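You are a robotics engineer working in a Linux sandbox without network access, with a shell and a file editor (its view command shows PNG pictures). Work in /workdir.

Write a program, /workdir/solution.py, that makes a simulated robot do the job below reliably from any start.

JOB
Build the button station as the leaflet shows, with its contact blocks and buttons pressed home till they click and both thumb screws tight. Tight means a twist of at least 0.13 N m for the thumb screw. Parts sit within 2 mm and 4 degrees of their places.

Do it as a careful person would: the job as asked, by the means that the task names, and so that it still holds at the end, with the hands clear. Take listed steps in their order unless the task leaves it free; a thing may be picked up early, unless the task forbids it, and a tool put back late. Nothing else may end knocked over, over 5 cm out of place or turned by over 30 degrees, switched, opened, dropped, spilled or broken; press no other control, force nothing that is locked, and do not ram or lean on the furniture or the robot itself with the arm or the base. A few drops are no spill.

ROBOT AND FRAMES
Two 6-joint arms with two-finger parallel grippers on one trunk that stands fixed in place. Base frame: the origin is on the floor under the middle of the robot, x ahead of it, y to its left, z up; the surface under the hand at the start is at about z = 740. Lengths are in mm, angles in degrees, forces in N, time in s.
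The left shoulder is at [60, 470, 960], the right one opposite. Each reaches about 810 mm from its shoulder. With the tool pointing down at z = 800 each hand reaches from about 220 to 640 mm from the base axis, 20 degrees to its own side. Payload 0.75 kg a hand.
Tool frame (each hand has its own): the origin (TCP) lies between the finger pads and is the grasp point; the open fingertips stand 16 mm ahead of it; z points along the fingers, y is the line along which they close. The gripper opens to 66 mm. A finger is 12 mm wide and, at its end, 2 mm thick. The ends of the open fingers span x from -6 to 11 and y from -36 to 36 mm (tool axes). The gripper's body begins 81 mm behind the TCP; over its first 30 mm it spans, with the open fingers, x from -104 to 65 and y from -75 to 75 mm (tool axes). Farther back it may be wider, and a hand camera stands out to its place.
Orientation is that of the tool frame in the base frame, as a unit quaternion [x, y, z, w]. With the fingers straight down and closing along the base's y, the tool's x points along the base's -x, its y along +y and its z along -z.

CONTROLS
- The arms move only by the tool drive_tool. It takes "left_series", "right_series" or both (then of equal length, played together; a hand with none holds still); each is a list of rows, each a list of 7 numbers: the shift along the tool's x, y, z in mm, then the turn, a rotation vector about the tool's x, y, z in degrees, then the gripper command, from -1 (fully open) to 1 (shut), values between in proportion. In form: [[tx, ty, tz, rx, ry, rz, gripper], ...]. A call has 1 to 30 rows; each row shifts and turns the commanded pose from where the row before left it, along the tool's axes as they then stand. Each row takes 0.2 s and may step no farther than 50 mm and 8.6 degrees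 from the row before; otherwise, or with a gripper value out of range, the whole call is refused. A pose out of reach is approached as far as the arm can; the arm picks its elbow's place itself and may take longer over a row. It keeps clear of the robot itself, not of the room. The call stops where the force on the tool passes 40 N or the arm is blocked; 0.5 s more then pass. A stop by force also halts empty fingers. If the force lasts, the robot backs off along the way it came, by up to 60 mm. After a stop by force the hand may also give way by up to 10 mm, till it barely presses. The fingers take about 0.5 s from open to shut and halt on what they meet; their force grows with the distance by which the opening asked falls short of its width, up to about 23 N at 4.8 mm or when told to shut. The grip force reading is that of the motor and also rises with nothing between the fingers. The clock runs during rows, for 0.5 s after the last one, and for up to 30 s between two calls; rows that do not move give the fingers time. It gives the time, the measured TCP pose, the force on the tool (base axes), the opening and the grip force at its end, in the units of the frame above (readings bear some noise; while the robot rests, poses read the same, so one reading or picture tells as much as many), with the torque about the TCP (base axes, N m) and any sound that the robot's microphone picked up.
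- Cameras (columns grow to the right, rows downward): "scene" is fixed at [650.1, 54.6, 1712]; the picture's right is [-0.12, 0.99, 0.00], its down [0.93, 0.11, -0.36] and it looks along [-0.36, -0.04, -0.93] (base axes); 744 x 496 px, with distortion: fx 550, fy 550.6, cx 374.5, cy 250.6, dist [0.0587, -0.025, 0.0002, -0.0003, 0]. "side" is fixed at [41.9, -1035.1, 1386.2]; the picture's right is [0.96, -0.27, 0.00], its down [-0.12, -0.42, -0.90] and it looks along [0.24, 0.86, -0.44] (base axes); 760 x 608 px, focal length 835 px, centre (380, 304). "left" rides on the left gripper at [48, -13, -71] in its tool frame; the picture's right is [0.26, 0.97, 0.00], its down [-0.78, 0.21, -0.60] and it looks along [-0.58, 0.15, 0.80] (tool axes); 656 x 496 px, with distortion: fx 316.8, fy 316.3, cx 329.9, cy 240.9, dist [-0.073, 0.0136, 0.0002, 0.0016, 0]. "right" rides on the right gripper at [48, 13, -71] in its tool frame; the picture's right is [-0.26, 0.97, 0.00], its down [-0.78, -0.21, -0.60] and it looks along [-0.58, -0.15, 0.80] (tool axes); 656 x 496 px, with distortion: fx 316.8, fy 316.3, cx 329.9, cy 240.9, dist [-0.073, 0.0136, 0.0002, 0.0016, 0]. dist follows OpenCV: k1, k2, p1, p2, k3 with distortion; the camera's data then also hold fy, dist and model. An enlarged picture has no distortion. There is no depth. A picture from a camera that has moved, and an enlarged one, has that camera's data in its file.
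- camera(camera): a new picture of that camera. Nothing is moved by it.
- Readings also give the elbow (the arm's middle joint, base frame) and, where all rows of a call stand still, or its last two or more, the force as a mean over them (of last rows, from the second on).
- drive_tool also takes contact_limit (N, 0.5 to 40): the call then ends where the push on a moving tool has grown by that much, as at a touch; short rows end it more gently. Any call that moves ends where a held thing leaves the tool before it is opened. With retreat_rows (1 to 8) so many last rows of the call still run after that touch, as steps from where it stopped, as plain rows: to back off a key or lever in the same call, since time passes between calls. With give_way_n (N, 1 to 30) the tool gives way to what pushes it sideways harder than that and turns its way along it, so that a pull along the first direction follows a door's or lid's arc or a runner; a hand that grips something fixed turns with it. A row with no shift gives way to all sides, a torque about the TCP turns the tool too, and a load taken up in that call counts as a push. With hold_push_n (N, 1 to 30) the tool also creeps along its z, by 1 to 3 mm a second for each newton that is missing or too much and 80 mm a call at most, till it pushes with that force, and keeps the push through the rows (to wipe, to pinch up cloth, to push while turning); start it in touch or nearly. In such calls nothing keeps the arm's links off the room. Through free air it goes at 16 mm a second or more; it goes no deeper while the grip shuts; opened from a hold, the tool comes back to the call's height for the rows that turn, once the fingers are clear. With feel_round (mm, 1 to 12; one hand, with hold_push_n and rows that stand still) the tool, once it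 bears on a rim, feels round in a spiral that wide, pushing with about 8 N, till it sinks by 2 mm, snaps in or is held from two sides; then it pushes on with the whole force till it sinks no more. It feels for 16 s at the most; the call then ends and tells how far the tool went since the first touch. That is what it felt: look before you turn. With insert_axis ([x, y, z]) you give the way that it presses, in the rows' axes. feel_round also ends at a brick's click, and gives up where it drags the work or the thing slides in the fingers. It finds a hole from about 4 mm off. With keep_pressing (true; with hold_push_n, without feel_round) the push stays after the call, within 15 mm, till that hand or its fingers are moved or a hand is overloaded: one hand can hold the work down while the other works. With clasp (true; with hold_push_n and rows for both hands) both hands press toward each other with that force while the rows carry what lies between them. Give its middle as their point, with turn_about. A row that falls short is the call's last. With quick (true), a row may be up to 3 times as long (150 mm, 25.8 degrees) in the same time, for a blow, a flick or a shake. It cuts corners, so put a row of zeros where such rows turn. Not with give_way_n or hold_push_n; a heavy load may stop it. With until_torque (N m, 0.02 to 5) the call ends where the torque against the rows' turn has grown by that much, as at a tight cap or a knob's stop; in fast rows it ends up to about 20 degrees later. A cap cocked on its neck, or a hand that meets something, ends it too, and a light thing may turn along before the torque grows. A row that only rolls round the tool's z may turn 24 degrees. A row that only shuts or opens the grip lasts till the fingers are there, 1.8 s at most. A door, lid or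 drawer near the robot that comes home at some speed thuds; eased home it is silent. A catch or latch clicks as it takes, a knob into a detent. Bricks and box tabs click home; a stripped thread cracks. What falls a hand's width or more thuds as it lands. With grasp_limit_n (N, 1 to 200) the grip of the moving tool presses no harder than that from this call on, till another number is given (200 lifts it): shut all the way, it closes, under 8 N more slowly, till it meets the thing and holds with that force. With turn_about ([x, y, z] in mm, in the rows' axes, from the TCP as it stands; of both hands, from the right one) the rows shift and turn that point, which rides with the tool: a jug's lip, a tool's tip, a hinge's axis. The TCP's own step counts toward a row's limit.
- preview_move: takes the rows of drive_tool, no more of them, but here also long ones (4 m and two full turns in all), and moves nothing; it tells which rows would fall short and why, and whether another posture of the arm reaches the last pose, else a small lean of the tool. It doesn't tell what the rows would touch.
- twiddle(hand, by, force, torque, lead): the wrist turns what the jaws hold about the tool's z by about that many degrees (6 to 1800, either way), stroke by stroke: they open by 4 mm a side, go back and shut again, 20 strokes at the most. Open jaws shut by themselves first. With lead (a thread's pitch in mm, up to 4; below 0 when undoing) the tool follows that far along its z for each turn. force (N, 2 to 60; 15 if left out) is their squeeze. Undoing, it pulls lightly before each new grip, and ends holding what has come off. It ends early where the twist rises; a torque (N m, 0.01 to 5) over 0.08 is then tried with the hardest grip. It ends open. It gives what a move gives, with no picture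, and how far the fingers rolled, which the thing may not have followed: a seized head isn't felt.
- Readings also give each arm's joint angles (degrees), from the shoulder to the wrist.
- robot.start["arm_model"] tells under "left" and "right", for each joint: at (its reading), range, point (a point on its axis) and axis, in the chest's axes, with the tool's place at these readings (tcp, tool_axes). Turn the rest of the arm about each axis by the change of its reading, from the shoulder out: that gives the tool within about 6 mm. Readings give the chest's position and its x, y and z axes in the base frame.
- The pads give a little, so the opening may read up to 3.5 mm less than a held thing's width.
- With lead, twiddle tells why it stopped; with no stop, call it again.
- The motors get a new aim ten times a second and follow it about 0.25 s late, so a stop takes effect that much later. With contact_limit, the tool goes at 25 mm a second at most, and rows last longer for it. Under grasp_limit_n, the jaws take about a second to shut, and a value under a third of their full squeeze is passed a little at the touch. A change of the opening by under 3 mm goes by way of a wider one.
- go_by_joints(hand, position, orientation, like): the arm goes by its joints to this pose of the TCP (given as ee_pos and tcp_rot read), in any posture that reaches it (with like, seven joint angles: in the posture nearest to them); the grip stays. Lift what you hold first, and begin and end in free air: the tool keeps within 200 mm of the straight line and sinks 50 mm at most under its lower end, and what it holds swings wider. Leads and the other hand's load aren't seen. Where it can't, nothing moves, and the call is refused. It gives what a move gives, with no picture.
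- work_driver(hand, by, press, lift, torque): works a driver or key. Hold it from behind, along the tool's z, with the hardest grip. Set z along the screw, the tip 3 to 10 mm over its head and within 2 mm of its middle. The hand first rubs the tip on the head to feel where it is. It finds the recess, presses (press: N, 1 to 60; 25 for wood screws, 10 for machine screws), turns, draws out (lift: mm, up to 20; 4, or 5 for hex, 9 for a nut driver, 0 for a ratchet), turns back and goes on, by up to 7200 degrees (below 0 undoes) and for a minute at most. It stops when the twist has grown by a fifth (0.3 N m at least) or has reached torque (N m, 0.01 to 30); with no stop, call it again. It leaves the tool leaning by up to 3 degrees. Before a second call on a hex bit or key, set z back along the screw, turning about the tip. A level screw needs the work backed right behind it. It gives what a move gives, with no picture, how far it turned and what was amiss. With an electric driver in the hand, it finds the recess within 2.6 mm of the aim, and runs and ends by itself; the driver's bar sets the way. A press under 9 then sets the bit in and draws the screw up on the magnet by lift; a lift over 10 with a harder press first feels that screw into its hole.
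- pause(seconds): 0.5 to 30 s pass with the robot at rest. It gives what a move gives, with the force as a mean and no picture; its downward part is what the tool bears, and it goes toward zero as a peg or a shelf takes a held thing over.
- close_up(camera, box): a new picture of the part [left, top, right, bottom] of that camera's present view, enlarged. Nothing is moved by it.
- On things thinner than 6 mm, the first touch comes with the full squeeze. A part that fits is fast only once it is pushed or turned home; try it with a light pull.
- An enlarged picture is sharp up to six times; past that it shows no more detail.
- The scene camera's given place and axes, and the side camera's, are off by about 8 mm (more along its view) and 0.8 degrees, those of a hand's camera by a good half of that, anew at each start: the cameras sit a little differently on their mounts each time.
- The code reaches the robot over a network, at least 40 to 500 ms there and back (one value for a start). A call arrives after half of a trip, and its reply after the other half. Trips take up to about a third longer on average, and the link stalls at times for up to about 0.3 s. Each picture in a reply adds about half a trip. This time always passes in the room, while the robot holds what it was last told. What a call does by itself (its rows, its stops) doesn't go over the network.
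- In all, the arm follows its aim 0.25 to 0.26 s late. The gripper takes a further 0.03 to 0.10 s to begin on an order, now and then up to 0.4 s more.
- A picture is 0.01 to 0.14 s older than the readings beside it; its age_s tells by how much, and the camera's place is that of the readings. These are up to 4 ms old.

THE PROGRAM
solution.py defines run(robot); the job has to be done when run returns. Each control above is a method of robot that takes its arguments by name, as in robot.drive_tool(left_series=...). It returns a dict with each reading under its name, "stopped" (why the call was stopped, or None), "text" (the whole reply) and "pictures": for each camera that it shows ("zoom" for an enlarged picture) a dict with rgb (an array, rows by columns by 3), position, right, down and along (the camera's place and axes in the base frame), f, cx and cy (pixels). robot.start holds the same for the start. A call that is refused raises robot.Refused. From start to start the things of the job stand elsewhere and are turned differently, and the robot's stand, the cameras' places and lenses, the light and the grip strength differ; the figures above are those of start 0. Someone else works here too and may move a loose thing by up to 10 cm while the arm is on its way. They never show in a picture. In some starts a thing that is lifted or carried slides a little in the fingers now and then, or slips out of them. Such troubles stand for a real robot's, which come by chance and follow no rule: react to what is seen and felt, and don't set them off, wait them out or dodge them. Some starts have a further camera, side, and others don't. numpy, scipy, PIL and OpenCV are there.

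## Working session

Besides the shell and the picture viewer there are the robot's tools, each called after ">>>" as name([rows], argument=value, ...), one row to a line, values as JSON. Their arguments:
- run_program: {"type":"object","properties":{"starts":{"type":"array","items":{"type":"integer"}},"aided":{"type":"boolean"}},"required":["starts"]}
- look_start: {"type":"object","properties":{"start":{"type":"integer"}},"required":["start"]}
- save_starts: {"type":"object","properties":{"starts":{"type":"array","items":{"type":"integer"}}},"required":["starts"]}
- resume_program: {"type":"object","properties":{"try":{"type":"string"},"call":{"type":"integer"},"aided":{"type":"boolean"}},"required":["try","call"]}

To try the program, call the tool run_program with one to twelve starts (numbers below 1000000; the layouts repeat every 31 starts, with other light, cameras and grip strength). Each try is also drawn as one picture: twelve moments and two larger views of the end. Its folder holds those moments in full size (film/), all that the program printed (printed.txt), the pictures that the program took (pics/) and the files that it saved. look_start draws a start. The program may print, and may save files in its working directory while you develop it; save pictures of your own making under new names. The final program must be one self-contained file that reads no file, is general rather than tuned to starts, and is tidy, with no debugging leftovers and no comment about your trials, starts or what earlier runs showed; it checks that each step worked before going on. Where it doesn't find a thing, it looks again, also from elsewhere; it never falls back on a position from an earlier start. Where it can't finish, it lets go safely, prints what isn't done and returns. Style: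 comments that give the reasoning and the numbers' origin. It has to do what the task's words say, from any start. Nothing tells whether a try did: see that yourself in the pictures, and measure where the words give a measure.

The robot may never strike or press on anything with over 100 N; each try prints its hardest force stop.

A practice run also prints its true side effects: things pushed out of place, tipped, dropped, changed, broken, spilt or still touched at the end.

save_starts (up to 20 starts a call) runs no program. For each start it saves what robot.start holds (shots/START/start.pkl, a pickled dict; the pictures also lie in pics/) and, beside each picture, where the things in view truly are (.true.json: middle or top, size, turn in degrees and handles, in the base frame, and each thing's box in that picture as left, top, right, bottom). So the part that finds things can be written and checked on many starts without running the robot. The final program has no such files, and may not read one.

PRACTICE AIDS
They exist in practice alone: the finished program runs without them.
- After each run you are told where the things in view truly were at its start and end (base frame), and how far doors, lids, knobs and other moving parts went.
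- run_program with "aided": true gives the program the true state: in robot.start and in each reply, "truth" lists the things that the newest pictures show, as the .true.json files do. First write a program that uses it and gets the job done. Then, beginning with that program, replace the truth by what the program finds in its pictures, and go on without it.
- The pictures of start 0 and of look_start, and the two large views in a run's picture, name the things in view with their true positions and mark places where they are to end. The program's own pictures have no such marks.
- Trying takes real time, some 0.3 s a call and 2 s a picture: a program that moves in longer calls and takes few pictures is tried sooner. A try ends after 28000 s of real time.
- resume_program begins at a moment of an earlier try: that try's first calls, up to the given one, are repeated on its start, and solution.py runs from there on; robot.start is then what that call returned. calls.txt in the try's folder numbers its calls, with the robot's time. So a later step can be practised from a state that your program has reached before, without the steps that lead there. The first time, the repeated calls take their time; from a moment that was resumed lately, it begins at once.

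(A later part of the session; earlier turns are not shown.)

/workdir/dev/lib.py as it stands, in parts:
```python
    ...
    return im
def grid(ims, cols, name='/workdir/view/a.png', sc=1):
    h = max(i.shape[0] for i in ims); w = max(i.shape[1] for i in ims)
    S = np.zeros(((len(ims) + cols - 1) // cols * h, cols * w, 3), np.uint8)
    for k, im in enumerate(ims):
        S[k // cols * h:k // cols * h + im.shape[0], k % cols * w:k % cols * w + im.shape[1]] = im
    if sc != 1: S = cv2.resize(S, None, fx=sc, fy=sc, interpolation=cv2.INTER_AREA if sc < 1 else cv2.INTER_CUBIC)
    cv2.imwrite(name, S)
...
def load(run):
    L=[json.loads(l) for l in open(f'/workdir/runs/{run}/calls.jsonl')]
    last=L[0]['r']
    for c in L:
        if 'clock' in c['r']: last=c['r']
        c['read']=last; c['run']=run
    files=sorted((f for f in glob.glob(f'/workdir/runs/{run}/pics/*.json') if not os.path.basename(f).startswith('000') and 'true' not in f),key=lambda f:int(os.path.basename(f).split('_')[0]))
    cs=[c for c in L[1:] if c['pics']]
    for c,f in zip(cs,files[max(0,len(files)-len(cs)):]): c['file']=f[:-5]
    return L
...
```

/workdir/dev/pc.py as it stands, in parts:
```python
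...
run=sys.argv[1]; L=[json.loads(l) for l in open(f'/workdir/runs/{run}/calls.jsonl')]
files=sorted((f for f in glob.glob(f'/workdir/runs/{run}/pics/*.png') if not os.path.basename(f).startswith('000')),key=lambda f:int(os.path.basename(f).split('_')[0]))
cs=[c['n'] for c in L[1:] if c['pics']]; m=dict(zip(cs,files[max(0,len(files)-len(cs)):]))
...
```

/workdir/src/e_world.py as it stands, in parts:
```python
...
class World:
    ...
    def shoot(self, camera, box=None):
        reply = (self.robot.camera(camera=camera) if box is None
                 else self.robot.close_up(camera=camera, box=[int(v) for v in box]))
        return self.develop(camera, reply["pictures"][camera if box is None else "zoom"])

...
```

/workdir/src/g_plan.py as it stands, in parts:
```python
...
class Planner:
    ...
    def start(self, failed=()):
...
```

>>> run_program(starts=[260,261,262,263,264,265,266,267,268,269,270,271])

```text
start 260: the program ran to its end; ended at 1096 s after 623 calls; force stops 0; side effects: none; picture: runs/037_start260/film.png
truly, at the start (base frame, mm): station cover middle [500.0, 18.0, 767.0], turned -100.0 degrees; white contact block middle [317.0, 37.0, 764.0], turned -109.0 degrees; green contact block middle [610.0, 74.0, 760.0], turned 87.0 degrees; blue contact block middle [504.0, 248.0, 764.0], turned -80.0 degrees; red contact block middle [417.0, 266.0, 764.0], turned -105.0 degrees; white button middle [384.0, -184.0, 763.0], turned 70.0 degrees; green button middle [251.0, -102.0, 754.0], turned 98.0 degrees; blue button middle [587.0, -242.0, 763.0], turned 19.0 degrees; red button middle [467.0, -400.0, 756.0], turned 10.0 degrees; thumb screw middle [653.0, -184.0, 750.0], turned -158.0 degrees; thumb screw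 middle [532.0, -233.0, 759.0], turned -166.0 degrees; station base middle [395.0, 29.0, 760.0], turned -90.0 degrees; station kit board middle [455.0, 20.0, 767.0], turned -90.0 degrees
truly, at the end (base frame, mm): station cover middle [394.0, 20.0, 783.0], turned -90.0 degrees; white contact block middle [394.0, 82.0, 768.0], turned 90.0 degrees; green contact block middle [394.0, 40.0, 768.0], turned -90.0 degrees; blue contact block middle [394.0, -2.0, 768.0], turned -90.0 degrees; red contact block middle [394.0, -44.0, 768.0], turned 90.0 degrees; white button middle [395.0, 83.0, 801.0], turned -143.0 degrees; green button middle [394.0, 40.0, 801.0], turned 143.0 degrees; blue button middle [394.0, -1.0, 801.0], turned 123.0 degrees; red button middle [394.0, -43.0, 805.0], turned -124.0 degrees; thumb screw middle [394.0, 120.0, 788.0], turned 65.0 degrees; thumb screw middle [394.0, -82.0, 788.0], turned 70.0 degrees
Setback: the second thumb screw has missed its hole.
Setback: the second thumb screw has missed its hole.
The button station is built.

start 261: the program ran to its end; ended at 960 s after 625 calls; force stops 0; side effects: none; picture: runs/037_start261/film.png
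truly, at the start (base frame, mm): station cover middle [557.0, 58.0, 767.0], turned -74.0 degrees; white contact block middle [667.0, 72.0, 749.0], turned 40.0 degrees; green contact block middle [334.0, -2.0, 749.0], turned 161.0 degrees; blue contact block middle [422.0, 367.0, 764.0], turned -115.0 degrees; red contact block middle [385.0, 300.0, 764.0], turned 87.0 degrees; white button middle [580.0, -157.0, 763.0], turned -158.0 degrees; green button middle [375.0, 102.0, 763.0], turned 90.0 degrees; blue button middle [384.0, -129.0, 763.0], turned -167.0 degrees; red button middle [386.0, -227.0, 767.0], turned 170.0 degrees; thumb screw middle [631.0, 209.0, 759.0], turned -76.0 degrees; thumb screw middle [388.0, 59.0, 759.0], turned 153.0 degrees; station base middle [445.0, 79.0, 760.0], turned -90.0 degrees; station kit board middle [505.0, 70.0, 767.0], turned -90.0 degrees
truly, at the end (base frame, mm): station cover middle [443.0, 70.0, 783.0], turned -90.0 degrees; white contact block middle [443.0, 132.0, 768.0], turned 90.0 degrees; green contact block middle [443.0, 90.0, 768.0], turned 90.0 degrees; blue contact block middle [443.0, 48.0, 768.0], turned 90.0 degrees; red contact block middle [443.0, 6.0, 768.0], turned 90.0 degrees; white button middle [443.0, 133.0, 801.0], turned -117.0 degrees; green button middle [443.0, 91.0, 801.0], turned 89.0 degrees; blue button middle [443.0, 49.0, 801.0], turned -173.0 degrees; red button middle [443.0, 7.0, 805.0], turned 37.0 degrees; thumb screw middle [443.0, 170.0, 788.0], turned -25.0 degrees; thumb screw middle [443.0, -32.0, 788.0], turned 50.0 degrees
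The button station is built.

start 262: the program ran to its end; ended at 3745 s after 1568 calls; force stops 5, the hardest at 51 N; side effects: bs base tipped; picture: runs/037_start262/film.png
truly, at the start (base frame, mm): station cover middle [510.0, -3.0, 767.0], turned 88.0 degrees; white contact block middle [336.0, -20.0, 764.0], turned -26.0 degrees; green contact block middle [445.0, 325.0, 764.0], turned 121.0 degrees; blue contact block middle [513.0, 237.0, 764.0], turned 161.0 degrees; red contact block middle [349.0, 269.0, 764.0], turned 83.0 degrees; white button middle [591.0, -208.0, 763.0], turned 18.0 degrees; green button middle [320.0, -273.0, 763.0], turned 64.0 degrees; blue button middle [256.0, -146.0, 754.0], turned 45.0 degrees; red button middle [525.0, -249.0, 767.0], turned 101.0 degrees; thumb screw middle [418.0, 384.0, 747.0], turned -76.0 degrees; thumb screw middle [308.0, -361.0, 750.0], turned 104.0 degrees; station base middle [395.0, 29.0, 760.0], turned -90.0 degrees; station kit board middle [455.0, 20.0, 767.0], turned -90.0 degrees; button station leaflet middle [773.0, 12.0, 873.0], turned -86.0 degrees
truly, at the end (base frame, mm): station cover middle [428.0, 67.0, 778.0], turned -16.0 degrees; white contact block middle [363.0, 70.0, 778.0], turned -16.0 degrees; green contact block middle [403.0, 58.0, 778.0], turned 164.0 degrees; blue contact block middle [444.0, 47.0, 778.0], turned 164.0 degrees; red contact block middle [484.0, 35.0, 778.0], turned -16.0 degrees; white button middle [379.0, 127.0, 763.0], turned 125.0 degrees; green button middle [413.0, 91.0, 778.0], turned -16.0 degrees; blue button middle [454.0, 80.0, 778.0], turned 162.0 degrees; red button middle [495.0, 72.0, 778.0], turned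 -15.0 degrees; thumb screw middle [332.0, 100.0, 778.0], turned -16.0 degrees; thumb screw middle [526.0, 44.0, 778.0], turned -16.0 degrees
Setback: the jaws did not close on the cover as they should.
Setback: the blue button does not show between the fingers.
Setback: the blue button is not where it was.
Setback: the picture does not show both the white button and its place.
Setback: the blue button is not where it was.
Setback: no way was found to take the blue button.
Setback: no way was found to take the blue button.
Setback: the white button is not where it was put.
Setback: the white button is not where it was.
Setback: the white button is not where it was.
Setback: the blue button is not where it was.
Setback: the white button is not where it was.
Setback: the white button is not where it was.
Setback: the white button is not where it was.
Setback: the white button is not where it was.
Setback: the blue button is not where it was.
Setback: the blue button is not where it was.
Setback: the white button is not where it was.
Setback: the white button is not where it was.
Setback: the white button is not where it was.
Setback: the white button is not where it was.
Setback: the white button is not where it was.
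Setback: the white button is not where it was.
Setback: the white button is not where it was.
Setback: the white button is not where it was.
Setback: the white button is not where it was.
Setback: the hand met something on its way to the white button.
Setback: the white button is not where it was.
Setback: the hand met something on its way to the white button.
Setback: the white button is not where it was.
Setback: the white button is not where it was.
Setback: the white button is not where it was.
Given up: too much went wrong.
Not done: blue button, white button.

start 263: the program ran to its end; ended at 972 s after 614 calls; force stops 0; side effects: none; picture: runs/037_start263/film.png
truly, at the start (base frame, mm): station cover middle [443.0, 69.0, 767.0], turned 88.0 degrees; white contact block middle [487.0, 313.0, 764.0], turned 29.0 degrees; green contact block middle [278.0, 244.0, 764.0], turned 98.0 degrees; blue contact block middle [456.0, 430.0, 755.0], turned -99.0 degrees; red contact block middle [280.0, 351.0, 764.0], turned -75.0 degrees; white button middle [436.0, -297.0, 754.0], turned -111.0 degrees; green button middle [368.0, -331.0, 754.0], turned -26.0 degrees; blue button middle [607.0, 4.0, 754.0], turned 130.0 degrees; red button middle [295.0, -304.0, 758.0], turned -176.0 degrees; thumb screw middle [347.0, 311.0, 759.0], turned 158.0 degrees; thumb screw middle [564.0, 108.0, 769.0], turned 64.0 degrees; station base middle [345.0, 79.0, 760.0], turned -90.0 degrees; station kit board middle [405.0, 70.0, 767.0], turned -90.0 degrees
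truly, at the end (base frame, mm): station cover middle [345.0, 70.0, 783.0], turned -90.0 degrees; white contact block middle [345.0, 133.0, 768.0], turned -90.0 degrees; green contact block middle [345.0, 91.0, 768.0], turned 90.0 degrees; blue contact block middle [345.0, 49.0, 768.0], turned -90.0 degrees; red contact block middle [345.0, 7.0, 768.0], turned -91.0 degrees; white button middle [346.0, 133.0, 801.0], turned -17.0 degrees; green button middle [346.0, 91.0, 801.0], turned 157.0 degrees; blue button middle [345.0, 49.0, 801.0], turned -160.0 degrees; red button middle [345.0, 7.0, 805.0], turned 172.0 degrees; thumb screw middle [345.0, 171.0, 788.0], turned -109.0 degrees; thumb screw middle [345.0, -31.0, 788.0], turned -21.0 degrees
Setback: the jaws did not close on the blue button as they should.
The button station is built.

start 264: the program ran to its end; ended at 791 s after 555 calls; force stops 0; side effects: none; picture: runs/037_start264/film.png
truly, at the start (base frame, mm): station cover middle [530.0, -30.0, 767.0], turned -90.0 degrees; white contact block middle [303.0, 333.0, 755.0], turned 19.0 degrees; green contact block middle [485.0, 123.0, 764.0], turned -79.0 degrees; blue contact block middle [498.0, 221.0, 764.0], turned 85.0 degrees; red contact block middle [484.0, 168.0, 764.0], turned -135.0 degrees; white button middle [303.0, -238.0, 754.0], turned 176.0 degrees; green button middle [656.0, -291.0, 754.0], turned 84.0 degrees; blue button middle [364.0, -428.0, 754.0], turned 144.0 degrees; red button middle [395.0, -257.0, 767.0], turned -4.0 degrees; thumb screw middle [458.0, 236.0, 759.0], turned -176.0 degrees; thumb screw middle [384.0, -322.0, 759.0], turned 53.0 degrees; station base middle [395.0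, -21.0, 760.0], turned -90.0 degrees; station kit board middle [455.0, -30.0, 767.0], turned -90.0 degrees; button station leaflet middle [763.0, -22.0, 873.0], turned -96.0 degrees
truly, at the end (base frame, mm): station cover middle [393.0, -31.0, 783.0], turned -90.0 degrees; white contact block middle [394.0, 32.0, 768.0], turned -90.0 degrees; green contact block middle [394.0, -10.0, 768.0], turned -90.0 degrees; blue contact block middle [394.0, -52.0, 768.0], turned 90.0 degrees; red contact block middle [394.0, -94.0, 768.0], turned -90.0 degrees; white button middle [393.0, 32.0, 801.0], turned 75.0 degrees; green button middle [393.0, -10.0, 801.0], turned 5.0 degrees; blue button middle [393.0, -52.0, 801.0], turned 133.0 degrees; red button middle [393.0, -94.0, 805.0], turned -40.0 degrees; thumb screw middle [394.0, 70.0, 788.0], turned -73.0 degrees; thumb screw middle [394.0, -132.0, 788.0], turned 115.0 degrees
The button station is built.

start 265: the program ran to its end; ended at 1054 s after 654 calls; force stops 0; side effects: none; picture: runs/037_start265/film.png
truly, at the start (base frame, mm): station cover middle [530.0, 20.0, 767.0], turned -90.0 degrees; white contact block middle [295.0, -68.0, 749.0], turned 165.0 degrees; green contact block middle [385.0, 243.0, 764.0], turned -90.0 degrees; blue contact block middle [401.0, 321.0, 764.0], turned 127.0 degrees; red contact block middle [554.0, 284.0, 764.0], turned -178.0 degrees; white button middle [556.0, -262.0, 763.0], turned 58.0 degrees; green button middle [432.0, -262.0, 763.0], turned 165.0 degrees; blue button middle [335.0, -361.0, 754.0], turned -80.0 degrees; red button middle [344.0, -247.0, 767.0], turned 7.0 degrees; thumb screw middle [593.0, -111.0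, 751.0], turned 36.0 degrees; thumb screw middle [431.0, -373.0, 747.0], turned 137.0 degrees; station base middle [395.0, 29.0, 760.0], turned -90.0 degrees; station kit board middle [455.0, 20.0, 767.0], turned -90.0 degrees
truly, at the end (base frame, mm): station cover middle [396.0, 19.0, 783.0], turned -90.0 degrees; white contact block middle [395.0, 82.0, 768.0], turned 90.0 degrees; green contact block middle [395.0, 40.0, 768.0], turned -90.0 degrees; blue contact block middle [395.0, -2.0, 768.0], turned -90.0 degrees; red contact block middle [396.0, -44.0, 768.0], turned -90.0 degrees; white button middle [395.0, 82.0, 801.0], turned 92.0 degrees; green button middle [395.0, 40.0, 801.0], turned 53.0 degrees; blue button middle [396.0, -2.0, 801.0], turned -23.0 degrees; red button middle [396.0, -44.0, 805.0], turned 6.0 degrees; thumb screw middle [395.0, 120.0, 788.0], turned -132.0 degrees; thumb screw middle [396.0, -82.0, 788.0], turned 147.0 degrees
Setback: the blue contact block has slid in the jaws.
Setback: the jaws did not close on the first thumb screw as they should.
Setback: the blue button has slid in the jaws.
The button station is built.

start 266: the program ran to its end; ended at 931 s after 624 calls; force stops 0; side effects: none; picture: runs/037_start266/film.png
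truly, at the start (base frame, mm): station cover middle [478.0, -86.0, 767.0], turned -89.0 degrees; white contact block middle [405.0, 154.0, 764.0], turned -99.0 degrees; green contact block middle [562.0, 91.0, 764.0], turned 147.0 degrees; blue contact block middle [357.0, 89.0, 764.0], turned -33.0 degrees; red contact block middle [378.0, 264.0, 755.0], turned -53.0 degrees; white button middle [493.0, -441.0, 763.0], turned -128.0 degrees; green button middle [317.0, -397.0, 763.0], turned 54.0 degrees; blue button middle [583.0, -212.0, 763.0], turned 159.0 degrees; red button middle [303.0, -343.0, 758.0], turned -173.0 degrees; thumb screw middle [337.0, 48.0, 778.0], turned -62.0 degrees; thumb screw middle [328.0, -525.0, 747.0], turned 121.0 degrees; station base middle [395.0, -121.0, 760.0], turned -90.0 degrees; station kit board middle [455.0, -130.0, 767.0], turned -90.0 degrees
truly, at the end (base frame, mm): station cover middle [394.0, -130.0, 783.0], turned -90.0 degrees; white contact block middle [394.0, -67.0, 768.0], turned -90.0 degrees; green contact block middle [394.0, -109.0, 768.0], turned -90.0 degrees; blue contact block middle [394.0, -151.0, 768.0], turned -91.0 degrees; red contact block middle [394.0, -193.0, 768.0], turned -90.0 degrees; white button middle [394.0, -67.0, 801.0], turned 156.0 degrees; green button middle [394.0, -109.0, 801.0], turned 30.0 degrees; blue button middle [394.0, -151.0, 801.0], turned 31.0 degrees; red button middle [394.0, -193.0, 805.0], turned 156.0 degrees; thumb screw middle [394.0, -29.0, 788.0], turned 133.0 degrees; thumb screw middle [394.0, -231.0, 788.0], turned 163.0 degrees
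Setback: the blue button has missed its place.
The button station is built.

start 267: the program ran to its end; ended at 966 s after 605 calls; force stops 0; side effects: none; picture: runs/037_start267/film.png
truly, at the start (base frame, mm): station cover middle [530.0, 70.0, 767.0], turned -90.0 degrees; white contact block middle [331.0, 145.0, 764.0], turned 30.0 degrees; green contact block middle [467.0, 448.0, 755.0], turned 56.0 degrees; blue contact block middle [559.0, 369.0, 764.0], turned -42.0 degrees; red contact block middle [279.0, 201.0, 755.0], turned -12.0 degrees; white button middle [482.0, -194.0, 763.0], turned -13.0 degrees; green button middle [431.0, -218.0, 763.0], turned -130.0 degrees; blue button middle [292.0, -242.0, 754.0], turned 83.0 degrees; red button middle [383.0, -320.0, 758.0], turned -7.0 degrees; thumb screw middle [420.0, 325.0, 759.0], turned 27.0 degrees; thumb screw middle [538.0, -199.0, 759.0], turned -157.0 degrees; station base middle [395.0, 79.0, 760.0], turned -90.0 degrees; station kit board middle [455.0, 70.0, 767.0], turned -90.0 degrees
truly, at the end (base frame, mm): station cover middle [394.0, 69.0, 783.0], turned -90.0 degrees; white contact block middle [394.0, 133.0, 768.0], turned 90.0 degrees; green contact block middle [394.0, 91.0, 768.0], turned -90.0 degrees; blue contact block middle [394.0, 49.0, 768.0], turned -90.0 degrees; red contact block middle [394.0, 7.0, 768.0], turned -90.0 degrees; white button middle [394.0, 132.0, 801.0], turned -174.0 degrees; green button middle [394.0, 90.0, 801.0], turned -162.0 degrees; blue button middle [394.0, 48.0, 801.0], turned -147.0 degrees; red button middle [394.0, 6.0, 805.0], turned 136.0 degrees; thumb screw middle [395.0, 171.0, 788.0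], turned -15.0 degrees; thumb screw middle [394.0, -31.0, 788.0], turned 67.0 degrees
Setback: the first thumb screw has missed its hole.
Setback: the second thumb screw has missed its hole.
Setback: the second thumb screw has missed its hole.
The button station is built.

start 268: the program ran to its end; ended at 933 s after 678 calls; force stops 0; side effects: none; picture: runs/037_start268/film.png
truly, at the start (base frame, mm): station cover middle [588.0, 40.0, 767.0], turned 109.0 degrees; white contact block middle [615.0, 361.0, 755.0], turned -18.0 degrees; green contact block middle [593.0, 252.0, 764.0], turned 62.0 degrees; blue contact block middle [333.0, 140.0, 749.0], turned 114.0 degrees; red contact block middle [422.0, 422.0, 755.0], turned -120.0 degrees; white button middle [463.0, -372.0, 754.0], turned -141.0 degrees; green button middle [313.0, -217.0, 754.0], turned -127.0 degrees; blue button middle [473.0, -225.0, 763.0], turned -23.0 degrees; red button middle [459.0, -290.0, 767.0], turned 121.0 degrees; thumb screw middle [526.0, 288.0, 759.0], turned -161.0 degrees; thumb screw middle [605.0, -274.0, 760.0], turned 17.0 degrees; station base middle [445.0, 29.0, 760.0], turned -90.0 degrees; station kit board middle [505.0, 20.0, 767.0], turned -90.0 degrees
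truly, at the end (base frame, mm): station cover middle [446.0, 19.0, 783.0], turned -90.0 degrees; white contact block middle [446.0, 82.0, 768.0], turned 90.0 degrees; green contact block middle [446.0, 40.0, 768.0], turned 90.0 degrees; blue contact block middle [445.0, -2.0, 768.0], turned 90.0 degrees; red contact block middle [445.0, -44.0, 768.0], turned 90.0 degrees; white button middle [446.0, 82.0, 801.0], turned -163.0 degrees; green button middle [446.0, 40.0, 801.0], turned 127.0 degrees; blue button middle [446.0, -2.0, 802.0], turned 9.0 degrees; red button middle [446.0, -44.0, 805.0], turned -7.0 degrees; thumb screw middle [446.0, 120.0, 788.0], turned -108.0 degrees; thumb screw middle [445.0, -82.0, 788.0], turned 136.0 degrees
Setback: the first thumb screw has missed its hole.
Setback: the first thumb screw has missed its hole.
Setback: the first thumb screw has missed its hole.
The button station is built.

start 269: the program ran to its end; ended at 1142 s after 761 calls; force stops 0; side effects: none; picture: runs/037_start269/film.png
truly, at the start (base frame, mm): station cover middle [530.0, 70.0, 767.0], turned -90.0 degrees; white contact block middle [286.0, 234.0, 755.0], turned 107.0 degrees; green contact block middle [566.0, 355.0, 764.0], turned -114.0 degrees; blue contact block middle [467.0, 92.0, 764.0], turned 173.0 degrees; red contact block middle [535.0, 295.0, 764.0], turned 151.0 degrees; white button middle [526.0, -89.0, 763.0], turned 53.0 degrees; green button middle [334.0, -214.0, 763.0], turned -19.0 degrees; blue button middle [319.0, -96.0, 763.0], turned 92.0 degrees; red button middle [500.0, -214.0, 767.0], turned -117.0 degrees; thumb screw middle [455.0, 336.0, 759.0], turned -148.0 degrees; thumb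 screw middle [586.0, -20.0, 759.0], turned 2.0 degrees; station base middle [395.0, 79.0, 760.0], turned -90.0 degrees; station kit board middle [455.0, 70.0, 767.0], turned -90.0 degrees
truly, at the end (base frame, mm): station cover middle [395.0, 70.0, 783.0], turned -90.0 degrees; white contact block middle [395.0, 133.0, 768.0], turned 89.0 degrees; green contact block middle [394.0, 91.0, 768.0], turned -91.0 degrees; blue contact block middle [394.0, 49.0, 768.0], turned 90.0 degrees; red contact block middle [394.0, 7.0, 768.0], turned -90.0 degrees; white button middle [395.0, 133.0, 801.0], turned 48.0 degrees; green button middle [395.0, 91.0, 801.0], turned -60.0 degrees; blue button middle [395.0, 49.0, 801.0], turned -80.0 degrees; red button middle [395.0, 7.0, 805.0], turned -13.0 degrees; thumb screw middle [395.0, 171.0, 788.0], turned -84.0 degrees; thumb screw middle [394.0, -31.0, 788.0], turned 100.0 degrees
The button station is built.

start 270: the program ran to its end; ended at 970 s after 601 calls; force stops 0; side effects: none; picture: runs/037_start270/film.png
truly, at the start (base frame, mm): station cover middle [530.0, 70.0, 767.0], turned -90.0 degrees; white contact block middle [356.0, 322.0, 764.0], turned -154.0 degrees; green contact block middle [318.0, 158.0, 764.0], turned -12.0 degrees; blue contact block middle [550.0, 379.0, 764.0], turned 2.0 degrees; red contact block middle [283.0, 232.0, 749.0], turned 5.0 degrees; white button middle [366.0, -249.0, 763.0], turned -59.0 degrees; green button middle [575.0, -150.0, 763.0], turned -6.0 degrees; blue button middle [512.0, -117.0, 763.0], turned -9.0 degrees; red button middle [516.0, -183.0, 767.0], turned -41.0 degrees; thumb screw middle [500.0, 253.0, 759.0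], turned 11.0 degrees; thumb screw middle [452.0, 98.0, 759.0], turned 19.0 degrees; station base middle [395.0, 79.0, 760.0], turned -90.0 degrees; station kit board middle [455.0, 70.0, 767.0], turned -90.0 degrees
truly, at the end (base frame, mm): station cover middle [395.0, 70.0, 783.0], turned -90.0 degrees; white contact block middle [395.0, 132.0, 768.0], turned 89.0 degrees; green contact block middle [395.0, 90.0, 768.0], turned -90.0 degrees; blue contact block middle [395.0, 48.0, 768.0], turned -90.0 degrees; red contact block middle [395.0, 6.0, 768.0], turned -90.0 degrees; white button middle [395.0, 133.0, 801.0], turned -21.0 degrees; green button middle [395.0, 91.0, 801.0], turned 55.0 degrees; blue button middle [395.0, 49.0, 801.0], turned 67.0 degrees; red button middle [395.0, 7.0, 805.0], turned -131.0 degrees; thumb screw middle [395.0, 170.0, 788.0], turned 40.0 degrees; thumb screw middle [395.0, -32.0, 788.0], turned 62.0 degrees
The button station is built.

start 271: the program ran to its end; ended at 918 s after 648 calls; force stops 0; side effects: none; picture: runs/037_start271/film.png
truly, at the start (base frame, mm): station cover middle [546.0, 135.0, 767.0], turned 77.0 degrees; white contact block middle [430.0, 307.0, 764.0], turned 170.0 degrees; green contact block middle [300.0, 128.0, 760.0], turned -127.0 degrees; blue contact block middle [300.0, 304.0, 760.0], turned 126.0 degrees; red contact block middle [286.0, 224.0, 749.0], turned -10.0 degrees; white button middle [518.0, -126.0, 763.0], turned 66.0 degrees; green button middle [536.0, -180.0, 763.0], turned -65.0 degrees; blue button middle [295.0, -79.0, 754.0], turned -157.0 degrees; red button middle [326.0, -177.0, 767.0], turned -128.0 degrees; thumb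 screw middle [358.0, 334.0, 759.0], turned 110.0 degrees; thumb screw middle [403.0, -30.0, 759.0], turned -144.0 degrees; station base middle [395.0, 129.0, 760.0], turned -90.0 degrees; station kit board middle [455.0, 120.0, 767.0], turned -90.0 degrees; button station leaflet middle [761.0, 238.0, 873.0], turned -98.0 degrees
truly, at the end (base frame, mm): station cover middle [394.0, 121.0, 783.0], turned -90.0 degrees; white contact block middle [395.0, 184.0, 768.0], turned 89.0 degrees; green contact block middle [395.0, 142.0, 768.0], turned -90.0 degrees; blue contact block middle [394.0, 100.0, 768.0], turned 89.0 degrees; red contact block middle [394.0, 58.0, 768.0], turned 90.0 degrees; white button middle [395.0, 184.0, 801.0], turned -129.0 degrees; green button middle [394.0, 142.0, 801.0], turned 15.0 degrees; blue button middle [394.0, 100.0, 801.0], turned 132.0 degrees; red button middle [394.0, 58.0, 805.0], turned 21.0 degrees; thumb screw middle [395.0, 222.0, 788.0], turned -73.0 degrees; thumb screw middle [394.0, 20.0, 788.0], turned 153.0 degrees
Setback: the second thumb screw has missed its hole.
The button station is built.
```

```bash
cd /workdir; md5sum solution.py; ls runs | tail -15; cd runs/037_start262; ls film; awk '$2>700 && $2<1300' calls.txt | awk '{printf "%s:%d:%s ", $1,$2,substr($4,1,2)}'
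```

```text
3c92ab13de05a6d9b8b24c10bb35e47d  solution.py
035_start258
035_start259
036_start254
037_start260
037_start261
037_start262
037_start263
037_start264
037_start265
037_start266
037_start267
037_start268
037_start269
037_start270
037_start271
00_0s.png
01_107s.png
02_284s.png
03_823s.png
04_1170s.png
05_1560s.png
06_2041s.png
07_2229s.png
08_2518s.png
09_2934s.png
10_3353s.png
11_3745s.png
476:700:dr 477:702:dr 478:703:dr 479:705:dr 480:707:dr 481:708:dr 482:709:dr 483:710:ca 484:712:dr 485:712:ca 486:715:dr 487:716:dr 488:717:dr 489:718:dr 490:720:dr 491:726:dr 492:726:ca 493:729:dr 494:730:ca 495:731:dr 496:731:ca 497:736:dr 498:738:dr 499:739:dr 500:741:dr 501:747:dr 502:753:dr 503:753:ca 504:754:dr 505:756:dr 506:758:dr 507:760:dr 508:761:dr 509:763:dr 510:765:dr 511:765:ca 512:772:dr 513:778:dr 514:778:ca 515:782:dr 516:783:dr 517:784:dr 518:785:dr 519:787:dr 520:788:dr 521:794:dr 522:796:dr 523:796:ca 524:798:dr 525:798:dr 526:800:dr 527:801:dr 528:807:dr 529:807:ca 530:810:dr 531:811:dr 532:813:dr 533:814:dr 534:815:dr 535:816:dr 536:823:dr 537:826:dr 538:826:ca 539:828:dr 540:830:dr 541:831:dr 542:833:dr 543:836:dr 544:836:ca 545:838:dr 546:839:dr 547:841:dr 548:842:dr 549:843:dr 550:846:dr 551:846:ca 552:848:dr 553:848:ca 554:853:dr 555:853:ca 556:854:dr 557:855:dr 558:857:dr 559:858:go 560:863:dr 561:864:ca 562:866:dr 563:867:dr 564:868:dr 565:874:dr 566:881:dr 567:881:ca 568:886:dr 569:886:ca 570:886:ca 571:894:dr 572:894:ca 573:898:dr 574:899:dr 575:901:dr 576:902:go 577:907:dr 578:907:ca 579:908:cl 580:909:cl 581:912:cl 582:913:cl 583:913:cl 584:914:cl 585:916:cl 586:916:cl 587:921:dr 588:921:ca 589:929:dr 590:935:dr 591:935:ca 592:942:dr 593:945:dr 594:947:dr 595:948:dr 596:949:dr 597:950:dr 598:954:dr 599:954:ca 600:955:ca 601:956:dr 602:957:dr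 603:959:dr 604:960:go 605:963:dr 606:963:ca 607:965:dr 608:966:dr 609:968:dr 610:974:dr 611:980:dr 612:980:ca 613:986:dr 614:986:ca 615:987:ca 616:998:dr 617:999:ca 618:1013:dr 619:1018:dr 620:1019:ca 621:1023:dr 622:1023:ca 623:1033:dr 624:1040:dr 625:1041:dr 626:1041:ca 627:1048:dr 628:1049:ca 629:1049:ca 630:1058:dr 631:1058:ca 632:1065:dr 633:1066:dr 634:1068:dr 635:1069:go 636:1073:dr 637:1073:ca 638:1074:cl 639:1076:cl 640:1079:cl 641:1079:cl 642:1079:cl 643:1080:cl 644:1082:cl 645:1083:cl 646:1087:dr 647:1088:ca 648:1098:dr 649:1099:ca 650:1104:dr 651:1105:dr 652:1107:dr 653:1108:go 654:1110:dr 655:1111:ca 656:1111:cl 657:1113:cl 658:1115:cl 659:1116:cl 660:1116:cl 661:1117:cl 662:1119:cl 663:1119:cl 664:1124:dr 665:1124:ca 666:1130:dr 667:1130:ca 668:1136:dr 669:1141:dr 670:1141:ca 671:1154:dr 672:1157:dr 673:1157:ca 674:1163:dr 675:1164:dr 676:1166:dr 677:1167:go 678:1170:dr 679:1170:ca 680:1170:cl 681:1172:cl 682:1174:cl 683:1175:cl 684:1175:cl 685:1176:cl 686:1178:cl 687:1178:cl 688:1183:dr 689:1183:ca 690:1189:dr 691:1189:ca 692:1195:dr 693:1199:dr 694:1200:ca 695:1205:dr 696:1205:ca 697:1211:dr 698:1214:dr 699:1214:ca 700:1217:dr 701:1217:ca 702:1221:dr 703:1224:dr 704:1224:ca 705:1227:dr 706:1227:ca 707:1232:dr 708:1237:dr 709:1237:ca 710:1242:dr 711:1243:dr 712:1244:dr 713:1246:dr 714:1247:dr 715:1252:dr 716:1253:ca 717:1254:dr 718:1255:dr 719:1257:dr 720:1258:dr 721:1266:dr 722:1269:dr 723:1269:ca 724:1276:dr 725:1276:ca 726:1277:cl 727:1279:cl 728:1282:cl 729:1282:cl 730:1282:cl 731:1283:cl 732:1285:cl 733:1285:cl 734:1290:dr 735:1290:ca 
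```

View /workdir/runs/037_start262/film.png

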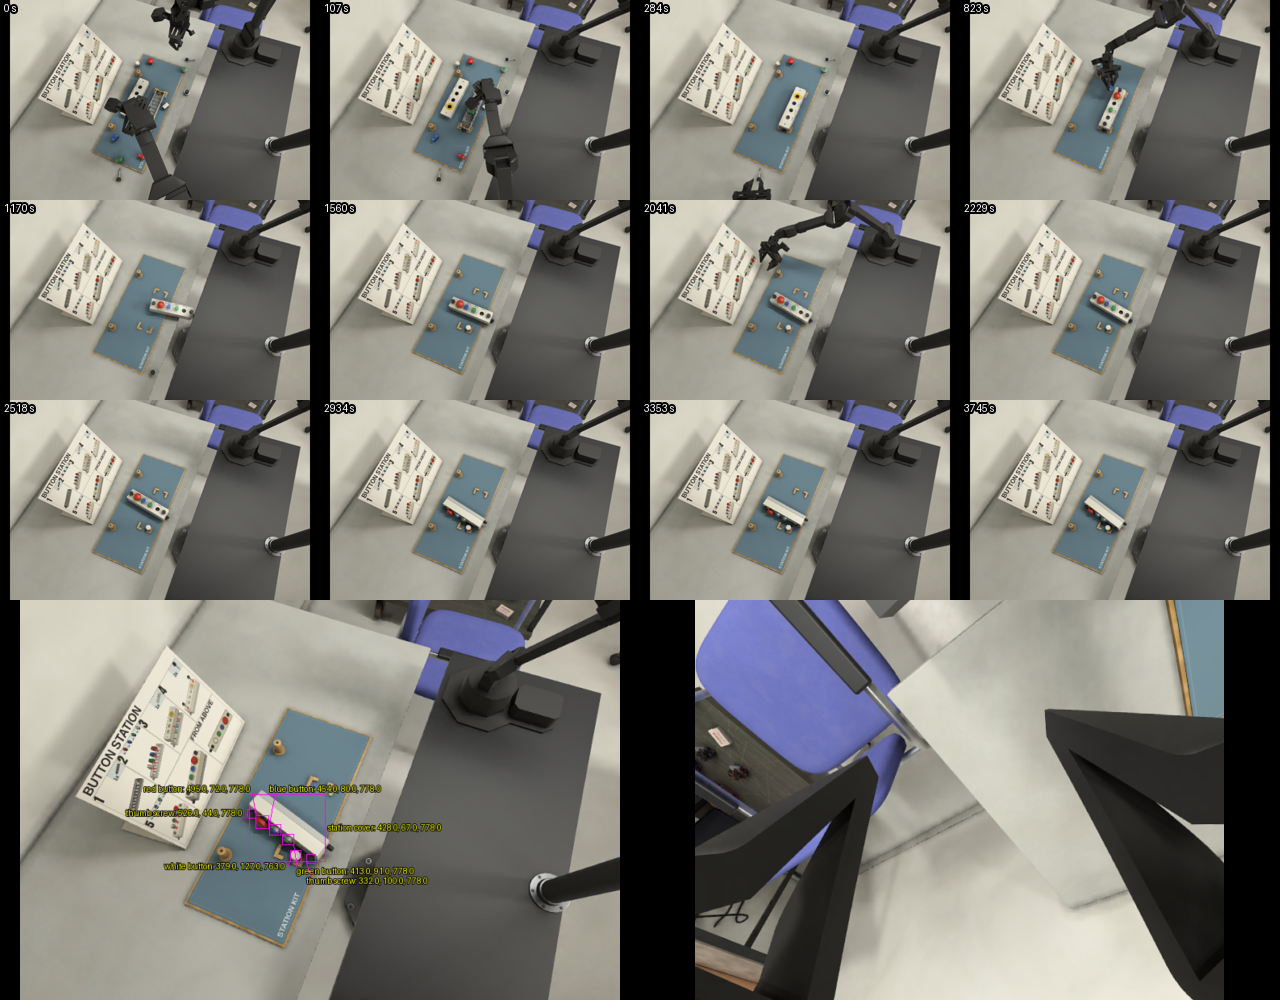

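```bash
cd /workdir; cat > dev/pm.py <<'EOF'
# usage: pm.py run call call ...   montage of the pictures taken at these calls (or a-b ranges)
import sys,glob,os,cv2,numpy as np
run=sys.argv[1]; d=f'/workdir/runs/{run}'
calls=[l.split() for l in open(d+'/calls.txt')]; cs=[c for c in calls if c[3] in('camera','close_up')]
files=sorted((f for f in glob.glob(d+'/pics/*.png') if not os.path.basename(f).startswith('000')),key=lambda f:int(os.path.basename(f).split('_')[0]))
assert len(cs)==len(files),(len(cs),len(files))
want=[]
for a in sys.argv[3:]:
    lo,hi=map(int,(a.split('-')*2)[:2]); want+=[(c,f) for c,f in zip(cs,files) if lo<=int(c[0])<=hi and (c[3]=='camera' or lo==hi)]
cols=int(sys.argv[2]); W=min(656,1600//cols); H=W*496//656; ims=[]
for c,f in want:
    im=cv2.resize(cv2.imread(f),(W,H),interpolation=cv2.INTER_AREA); cv2.putText(im,f'{c[0]} {c[1]}s {os.path.basename(f)[:-4]}',(3,16),0,.55,(0,0,255),2); ims.append(im)
ims+=[0*ims[0]]*(-len(ims)%cols)
cv2.imwrite('/workdir/view/a.png',np.vstack([np.hstack(ims[i:i+cols]) for i in range(0,len(ims),cols)]))
EOF
python dev/pm.py 037_start262 4 529-612
```

```text
(no output)
```

View /workdir/view/a.png

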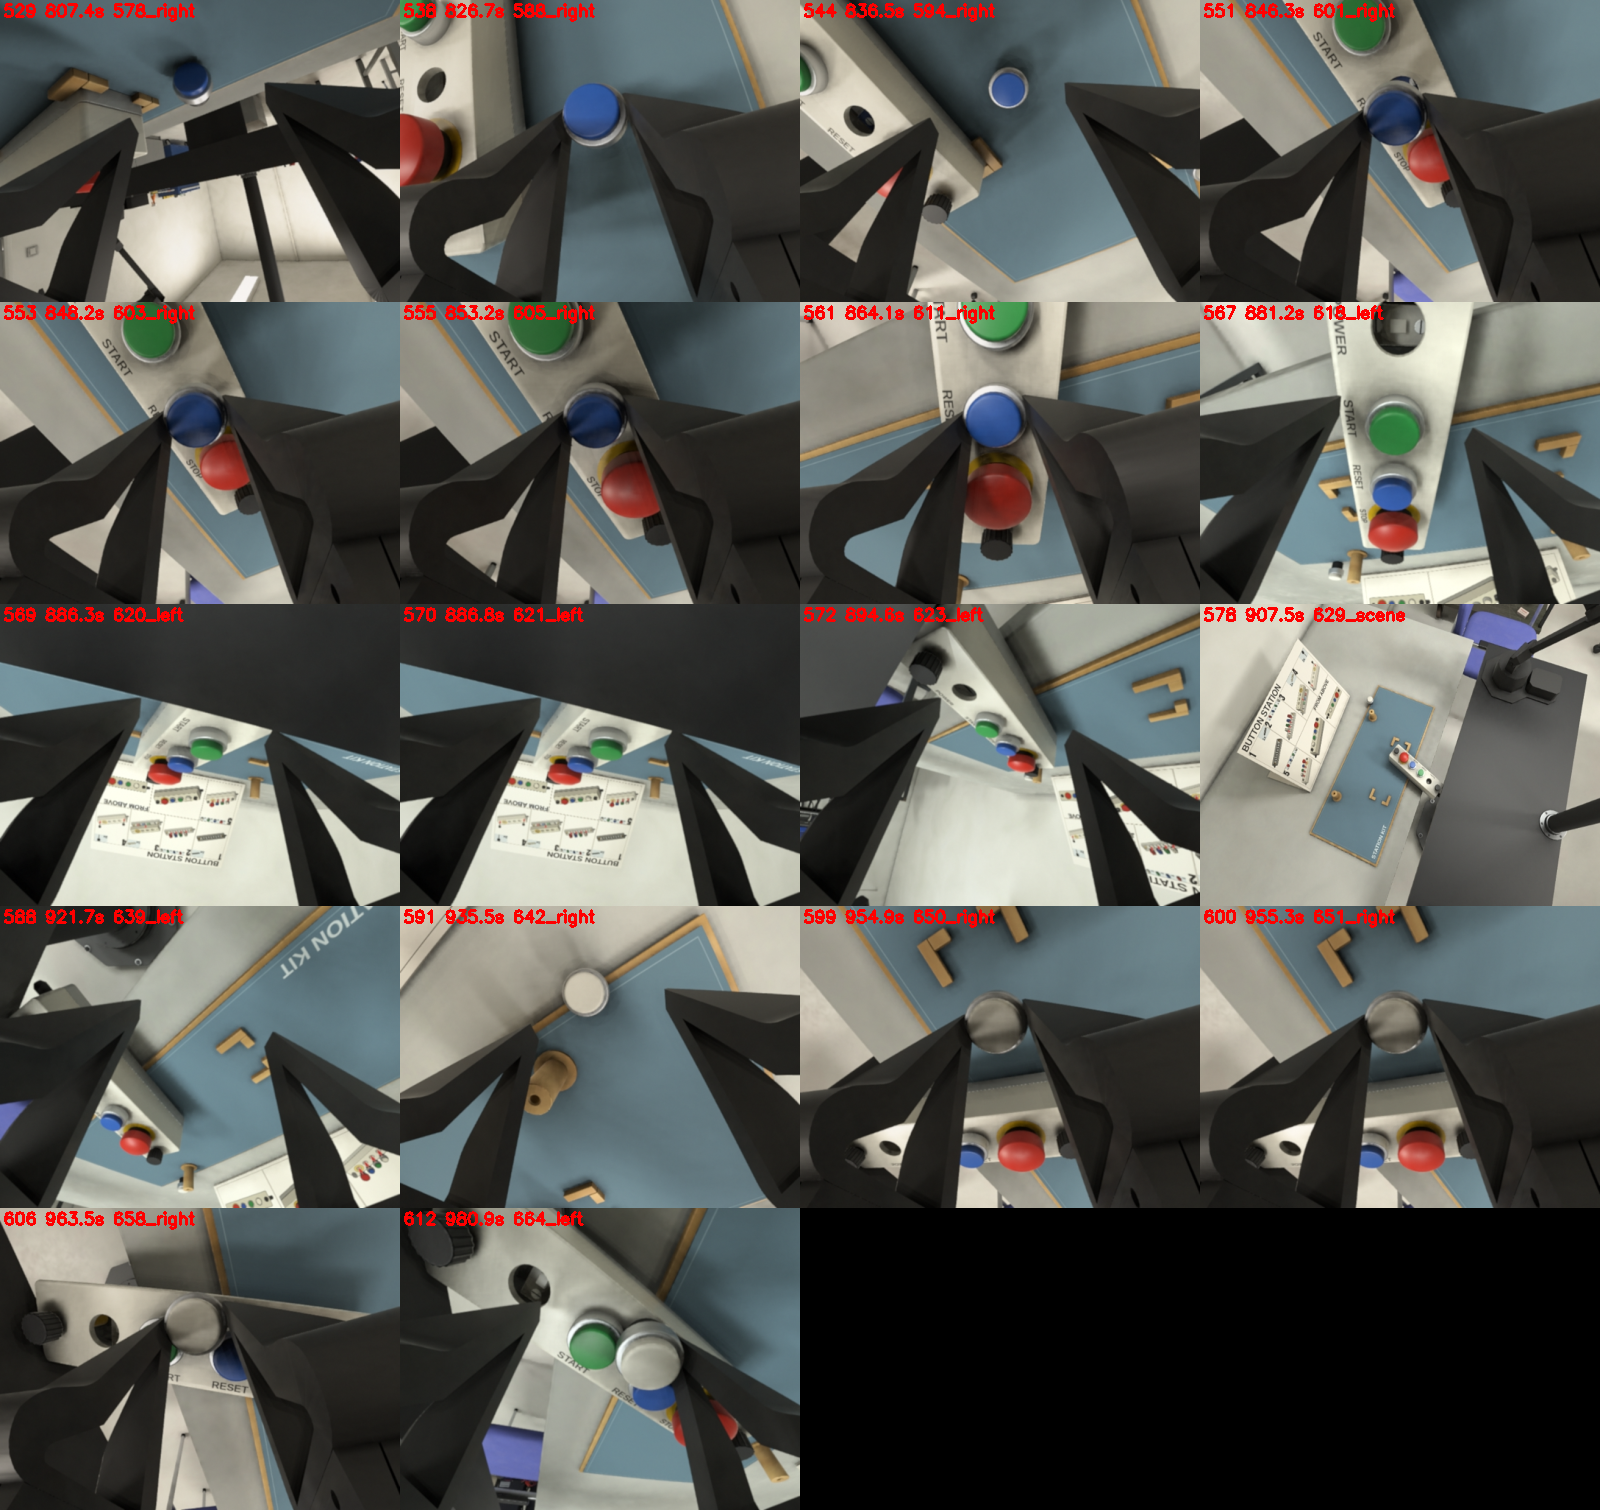

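```bash
cd /workdir; cat > solution.py <<'EOF'
def run(robot):
    print(robot.start["text"]); print({k: v for k, v in robot.start.items() if "hear" in k or "sound" in k})
EOF
```

```text
(no output)
```

>>> resume_program(try="037_start262", call=554)

```text
start 262: the program ran to its end; ended at 853 s after 0 calls; force stops 1, the hardest at 40 N; side effects: bs head blue is still touched; picture: runs/038_start262/film.png
truly, at the start (base frame, mm): station cover middle [510.0, -3.0, 767.0], turned 88.0 degrees; white contact block middle [336.0, -20.0, 764.0], turned -26.0 degrees; green contact block middle [445.0, 325.0, 764.0], turned 121.0 degrees; blue contact block middle [513.0, 237.0, 764.0], turned 161.0 degrees; red contact block middle [349.0, 269.0, 764.0], turned 83.0 degrees; white button middle [591.0, -208.0, 763.0], turned 18.0 degrees; green button middle [320.0, -273.0, 763.0], turned 64.0 degrees; blue button middle [256.0, -146.0, 754.0], turned 45.0 degrees; red button middle [525.0, -249.0, 767.0], turned 101.0 degrees; thumb screw middle [418.0, 384.0, 747.0], turned -76.0 degrees; thumb screw middle [308.0, -361.0, 750.0], turned 104.0 degrees; station base middle [395.0, 29.0, 760.0], turned -90.0 degrees; station kit board middle [455.0, 20.0, 767.0], turned -90.0 degrees; button station leaflet middle [773.0, 12.0, 873.0], turned -86.0 degrees
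truly, at the end (base frame, mm): station cover middle [394.0, 21.0, 783.0], turned -90.0 degrees; white contact block middle [393.0, 84.0, 768.0], turned -90.0 degrees; green contact block middle [393.0, 42.0, 768.0], turned 90.0 degrees; blue contact block middle [393.0, 0.0, 768.0], turned 91.0 degrees; red contact block middle [393.0, -42.0, 768.0], turned -90.0 degrees; white button middle [589.0, -207.0, 763.0], turned 18.0 degrees; green button middle [394.0, 42.0, 801.0], turned -116.0 degrees; blue button middle [393.0, -1.0, 804.0], turned 126.0 degrees; red button middle [393.0, -42.0, 805.0], turned -6.0 degrees; thumb screw middle [393.0, 122.0, 788.0], turned -8.0 degrees; thumb screw middle [393.0, -80.0, 788.0], turned -168.0 degrees; station base middle [393.0, 30.0, 760.0], turned -90.0 degrees; station kit board middle [453.0, 21.0, 767.0], turned -90.0 degrees; button station leaflet middle [773.0, 12.0, 873.0], turned -86.0 degrees
clock: 853.0
left_ee_pos: [252.8, 560.0, 1083.6]
left_tcp_rot: [-0.162, 0.987, 0.014, 0.002]
left_force: [0.3, -0.1, -0.4]
left_torque: [-0.01, -0.03, 0.02]
left_finger_gap: 45.1
left_grip_force: 0.1
left_joint angles: [-23.6, -27.9, 0.0, 112.1, -1.5, 95.2, -5.1]
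left_elbow: [-21.7, 436.1, 1251.5]
right_ee_pos: [391.8, -6.7, 817.9]
right_tcp_rot: [0.787, 0.611, 0.075, -0.026]
right_force: [4.8, 10.7, 12.1]
right_torque: [0.2, 0.08, -0.04]
right_finger_gap: 27.4
right_grip_force: 25.0
right_joint angles: [54.2, 46.5, 0.0, 64.7, 0.5, 59.7, 158.3]
right_elbow: [210.1, -262.3, 1121.4]
right joints allow a turn about the tool's z of: [10.0, -330.0]
chest position: [0.0, 0.1, 960.0]
chest axes: [[1.0, 0.0, 0.0001], [0.0, 1.0, -0.0002], [-0.0001, 0.0002, 1.0]]
stops so far: 1, the hardest at 40 N
{}
```

```bash
cd /workdir; cp /tmp/final_v2.py solution.py; python -c "
import cv2,glob
for f in glob.glob('runs/037_start261/film/*.png')[:2]+glob.glob('runs/037_start261/pics/*scene.png'): print(f,cv2.imread(f).shape)
"; ls runs/03[57]*/pics/*scene.png | wc -l; cat dev/off.py; grep -h 'entered' runs/03[0-4]_start*/log.txt | grep -v snap | grep -v cover | cut -c1-150 | tail -30
```

```text
runs/037_start261/film/10_823s.png (400, 640, 3)
runs/037_start261/film/03_104s.png (400, 640, 3)
runs/037_start261/pics/000_scene.png (496, 744, 3)
runs/037_start261/pics/029_scene.png (496, 744, 3)
runs/037_start261/pics/003_scene.png (496, 744, 3)
100
exec(open('/workdir/dev/lib.py').read())
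class Fake:
    n=0
    start={f'{s}_{k}':v for s in SIDE for k,v in (('joint angles',[0.]*7),('finger_gap',66),('torque',[0,0,0]))}
    def camera(self,camera): return {'pictures':{camera:self.data}}
os.chdir('/tmp'); exec(open('/workdir/dev/devkit.py').read()); os.chdir('/workdir')
def log(*a): print(*a)
def filedata(f):
    d=json.load(open(f[:-4]+'.json')); d['rgb']=cv2.imread(f)[:,:,::-1]; return d
def at_call(run,n):
    """The job as it was just before picture call n, with a robot that gives that picture."""
    L=load(run); c=[c for c in L if c['n']==n][0]; f=Fake(); f.data=picdata(c); job=Job(f)
    restore(job,f'/workdir/runs/{run}/snap/{n}.pkl'); return job,job.arms.get(c['pics'][0])
def crop(fit,scale=3,half=110):
    im=draw(fit,0,scale); c=(np.median(fit.detail[1],0)*scale).astype(int); h=half*scale
    im=cv2.copyMakeBorder(im,h,h,h,h,0); return im[c[1]:c[1]+2*h,c[0]:c[0]+2*h]
[614] entered white button  e [-1.6 -1.8 -0.1 -1.2  1.7 -1.1] z 3.7
[726] entered blue button  e [ 2.  -2.8  0.2  1.4 -0.9 -0.1] z 12.4
[549] entered red button  e [-0.4 -1.7  0.1 -0.1  0.7 -0.2] z 1.0
[619] entered blue button  e [-0.4 -1.5 -0.8 -0.5  0.6 -0.3] z 2.5
[553] entered blue button  e [-0.5 -2.  -0.7 -0.5 -0.9 -0.5] z 3.1
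[522] entered white button  e [ 0.7 -2.  -0.5  0.7 -1.5  0.2] z 1.0
[567] entered green button  e [-2.1 -1.1 -1.3 -0.5  0.8 -0.5] z 12.7
[601] entered blue button  e [ 0.6 -0.3 -2.3  1.1  0.3  0.7] z 0.6
[571] entered blue button  e [ 0.6 -0.7 -1.5  0.5  0.1  0.2] z 1.5
[576] entered blue button  e [ 0.6 -1.3 -0.5  0.8  0.4  0. ] z 1.9
[555] entered green button  e [ 0.8 -2.4 -1.8  0.4 -1.3  0.6] z 10.1
[611] entered blue button  e [ 0.4 -1.8 -0.7  0.9 -0.7 -0. ] z 4.4
[667] entered white button  e [-0.1 -1.4  0.   0.1  0.9 -0.1] z 1.5
[604] entered white button  e [ 0.7 -1.5 -0.3  1.3  1.1  0.5] z 1.9
[635] entered green button  e [ 0.8 -1.2 -0.4  0.5 -0.2  0.3] z 1.0
[700] entered white button  e [ 0.6 -1.2 -1.5  0.6 -0.5  0.4] z 1.4
[530] entered white button  e [ 0.6 -1.7 -0.9  1.  -1.1  0. ] z 0.3
[563] entered blue button  e [-0.  -1.6 -0.4  0.4  0.4 -0.4] z 0.4
[500] entered green button  e [ 0.  -1.4  0.   0.2  0.8 -0.1] z 0.3
[562] entered blue button  e [ 0.6 -1.6 -1.3  0.8 -0.9  0.6] z 0.7
[87] entered white contact block  e [-0.9 -2.  -0.5 -2.1  0.2 -0.9] z 4.2
[480] entered blue button  e [-0.1 -1.4 -0.  -0.4  0.1 -0.3] z 0.7
[508] entered green button  e [-0.4 -0.9 -1.9 -1.  -0.1 -0.2] z 1.7
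[571] entered green button  e [ 0.  -1.1 -0.4  0.4  0.8  0.2] z 1.2
[586] entered blue button  e [ 0.6 -1.5 -0.7  0.7 -0.   0.5] z 1.0
[643] entered green button  e [ 1.4 -2.  -0.5  0.9  0.3 -0.6] z 13.0
```

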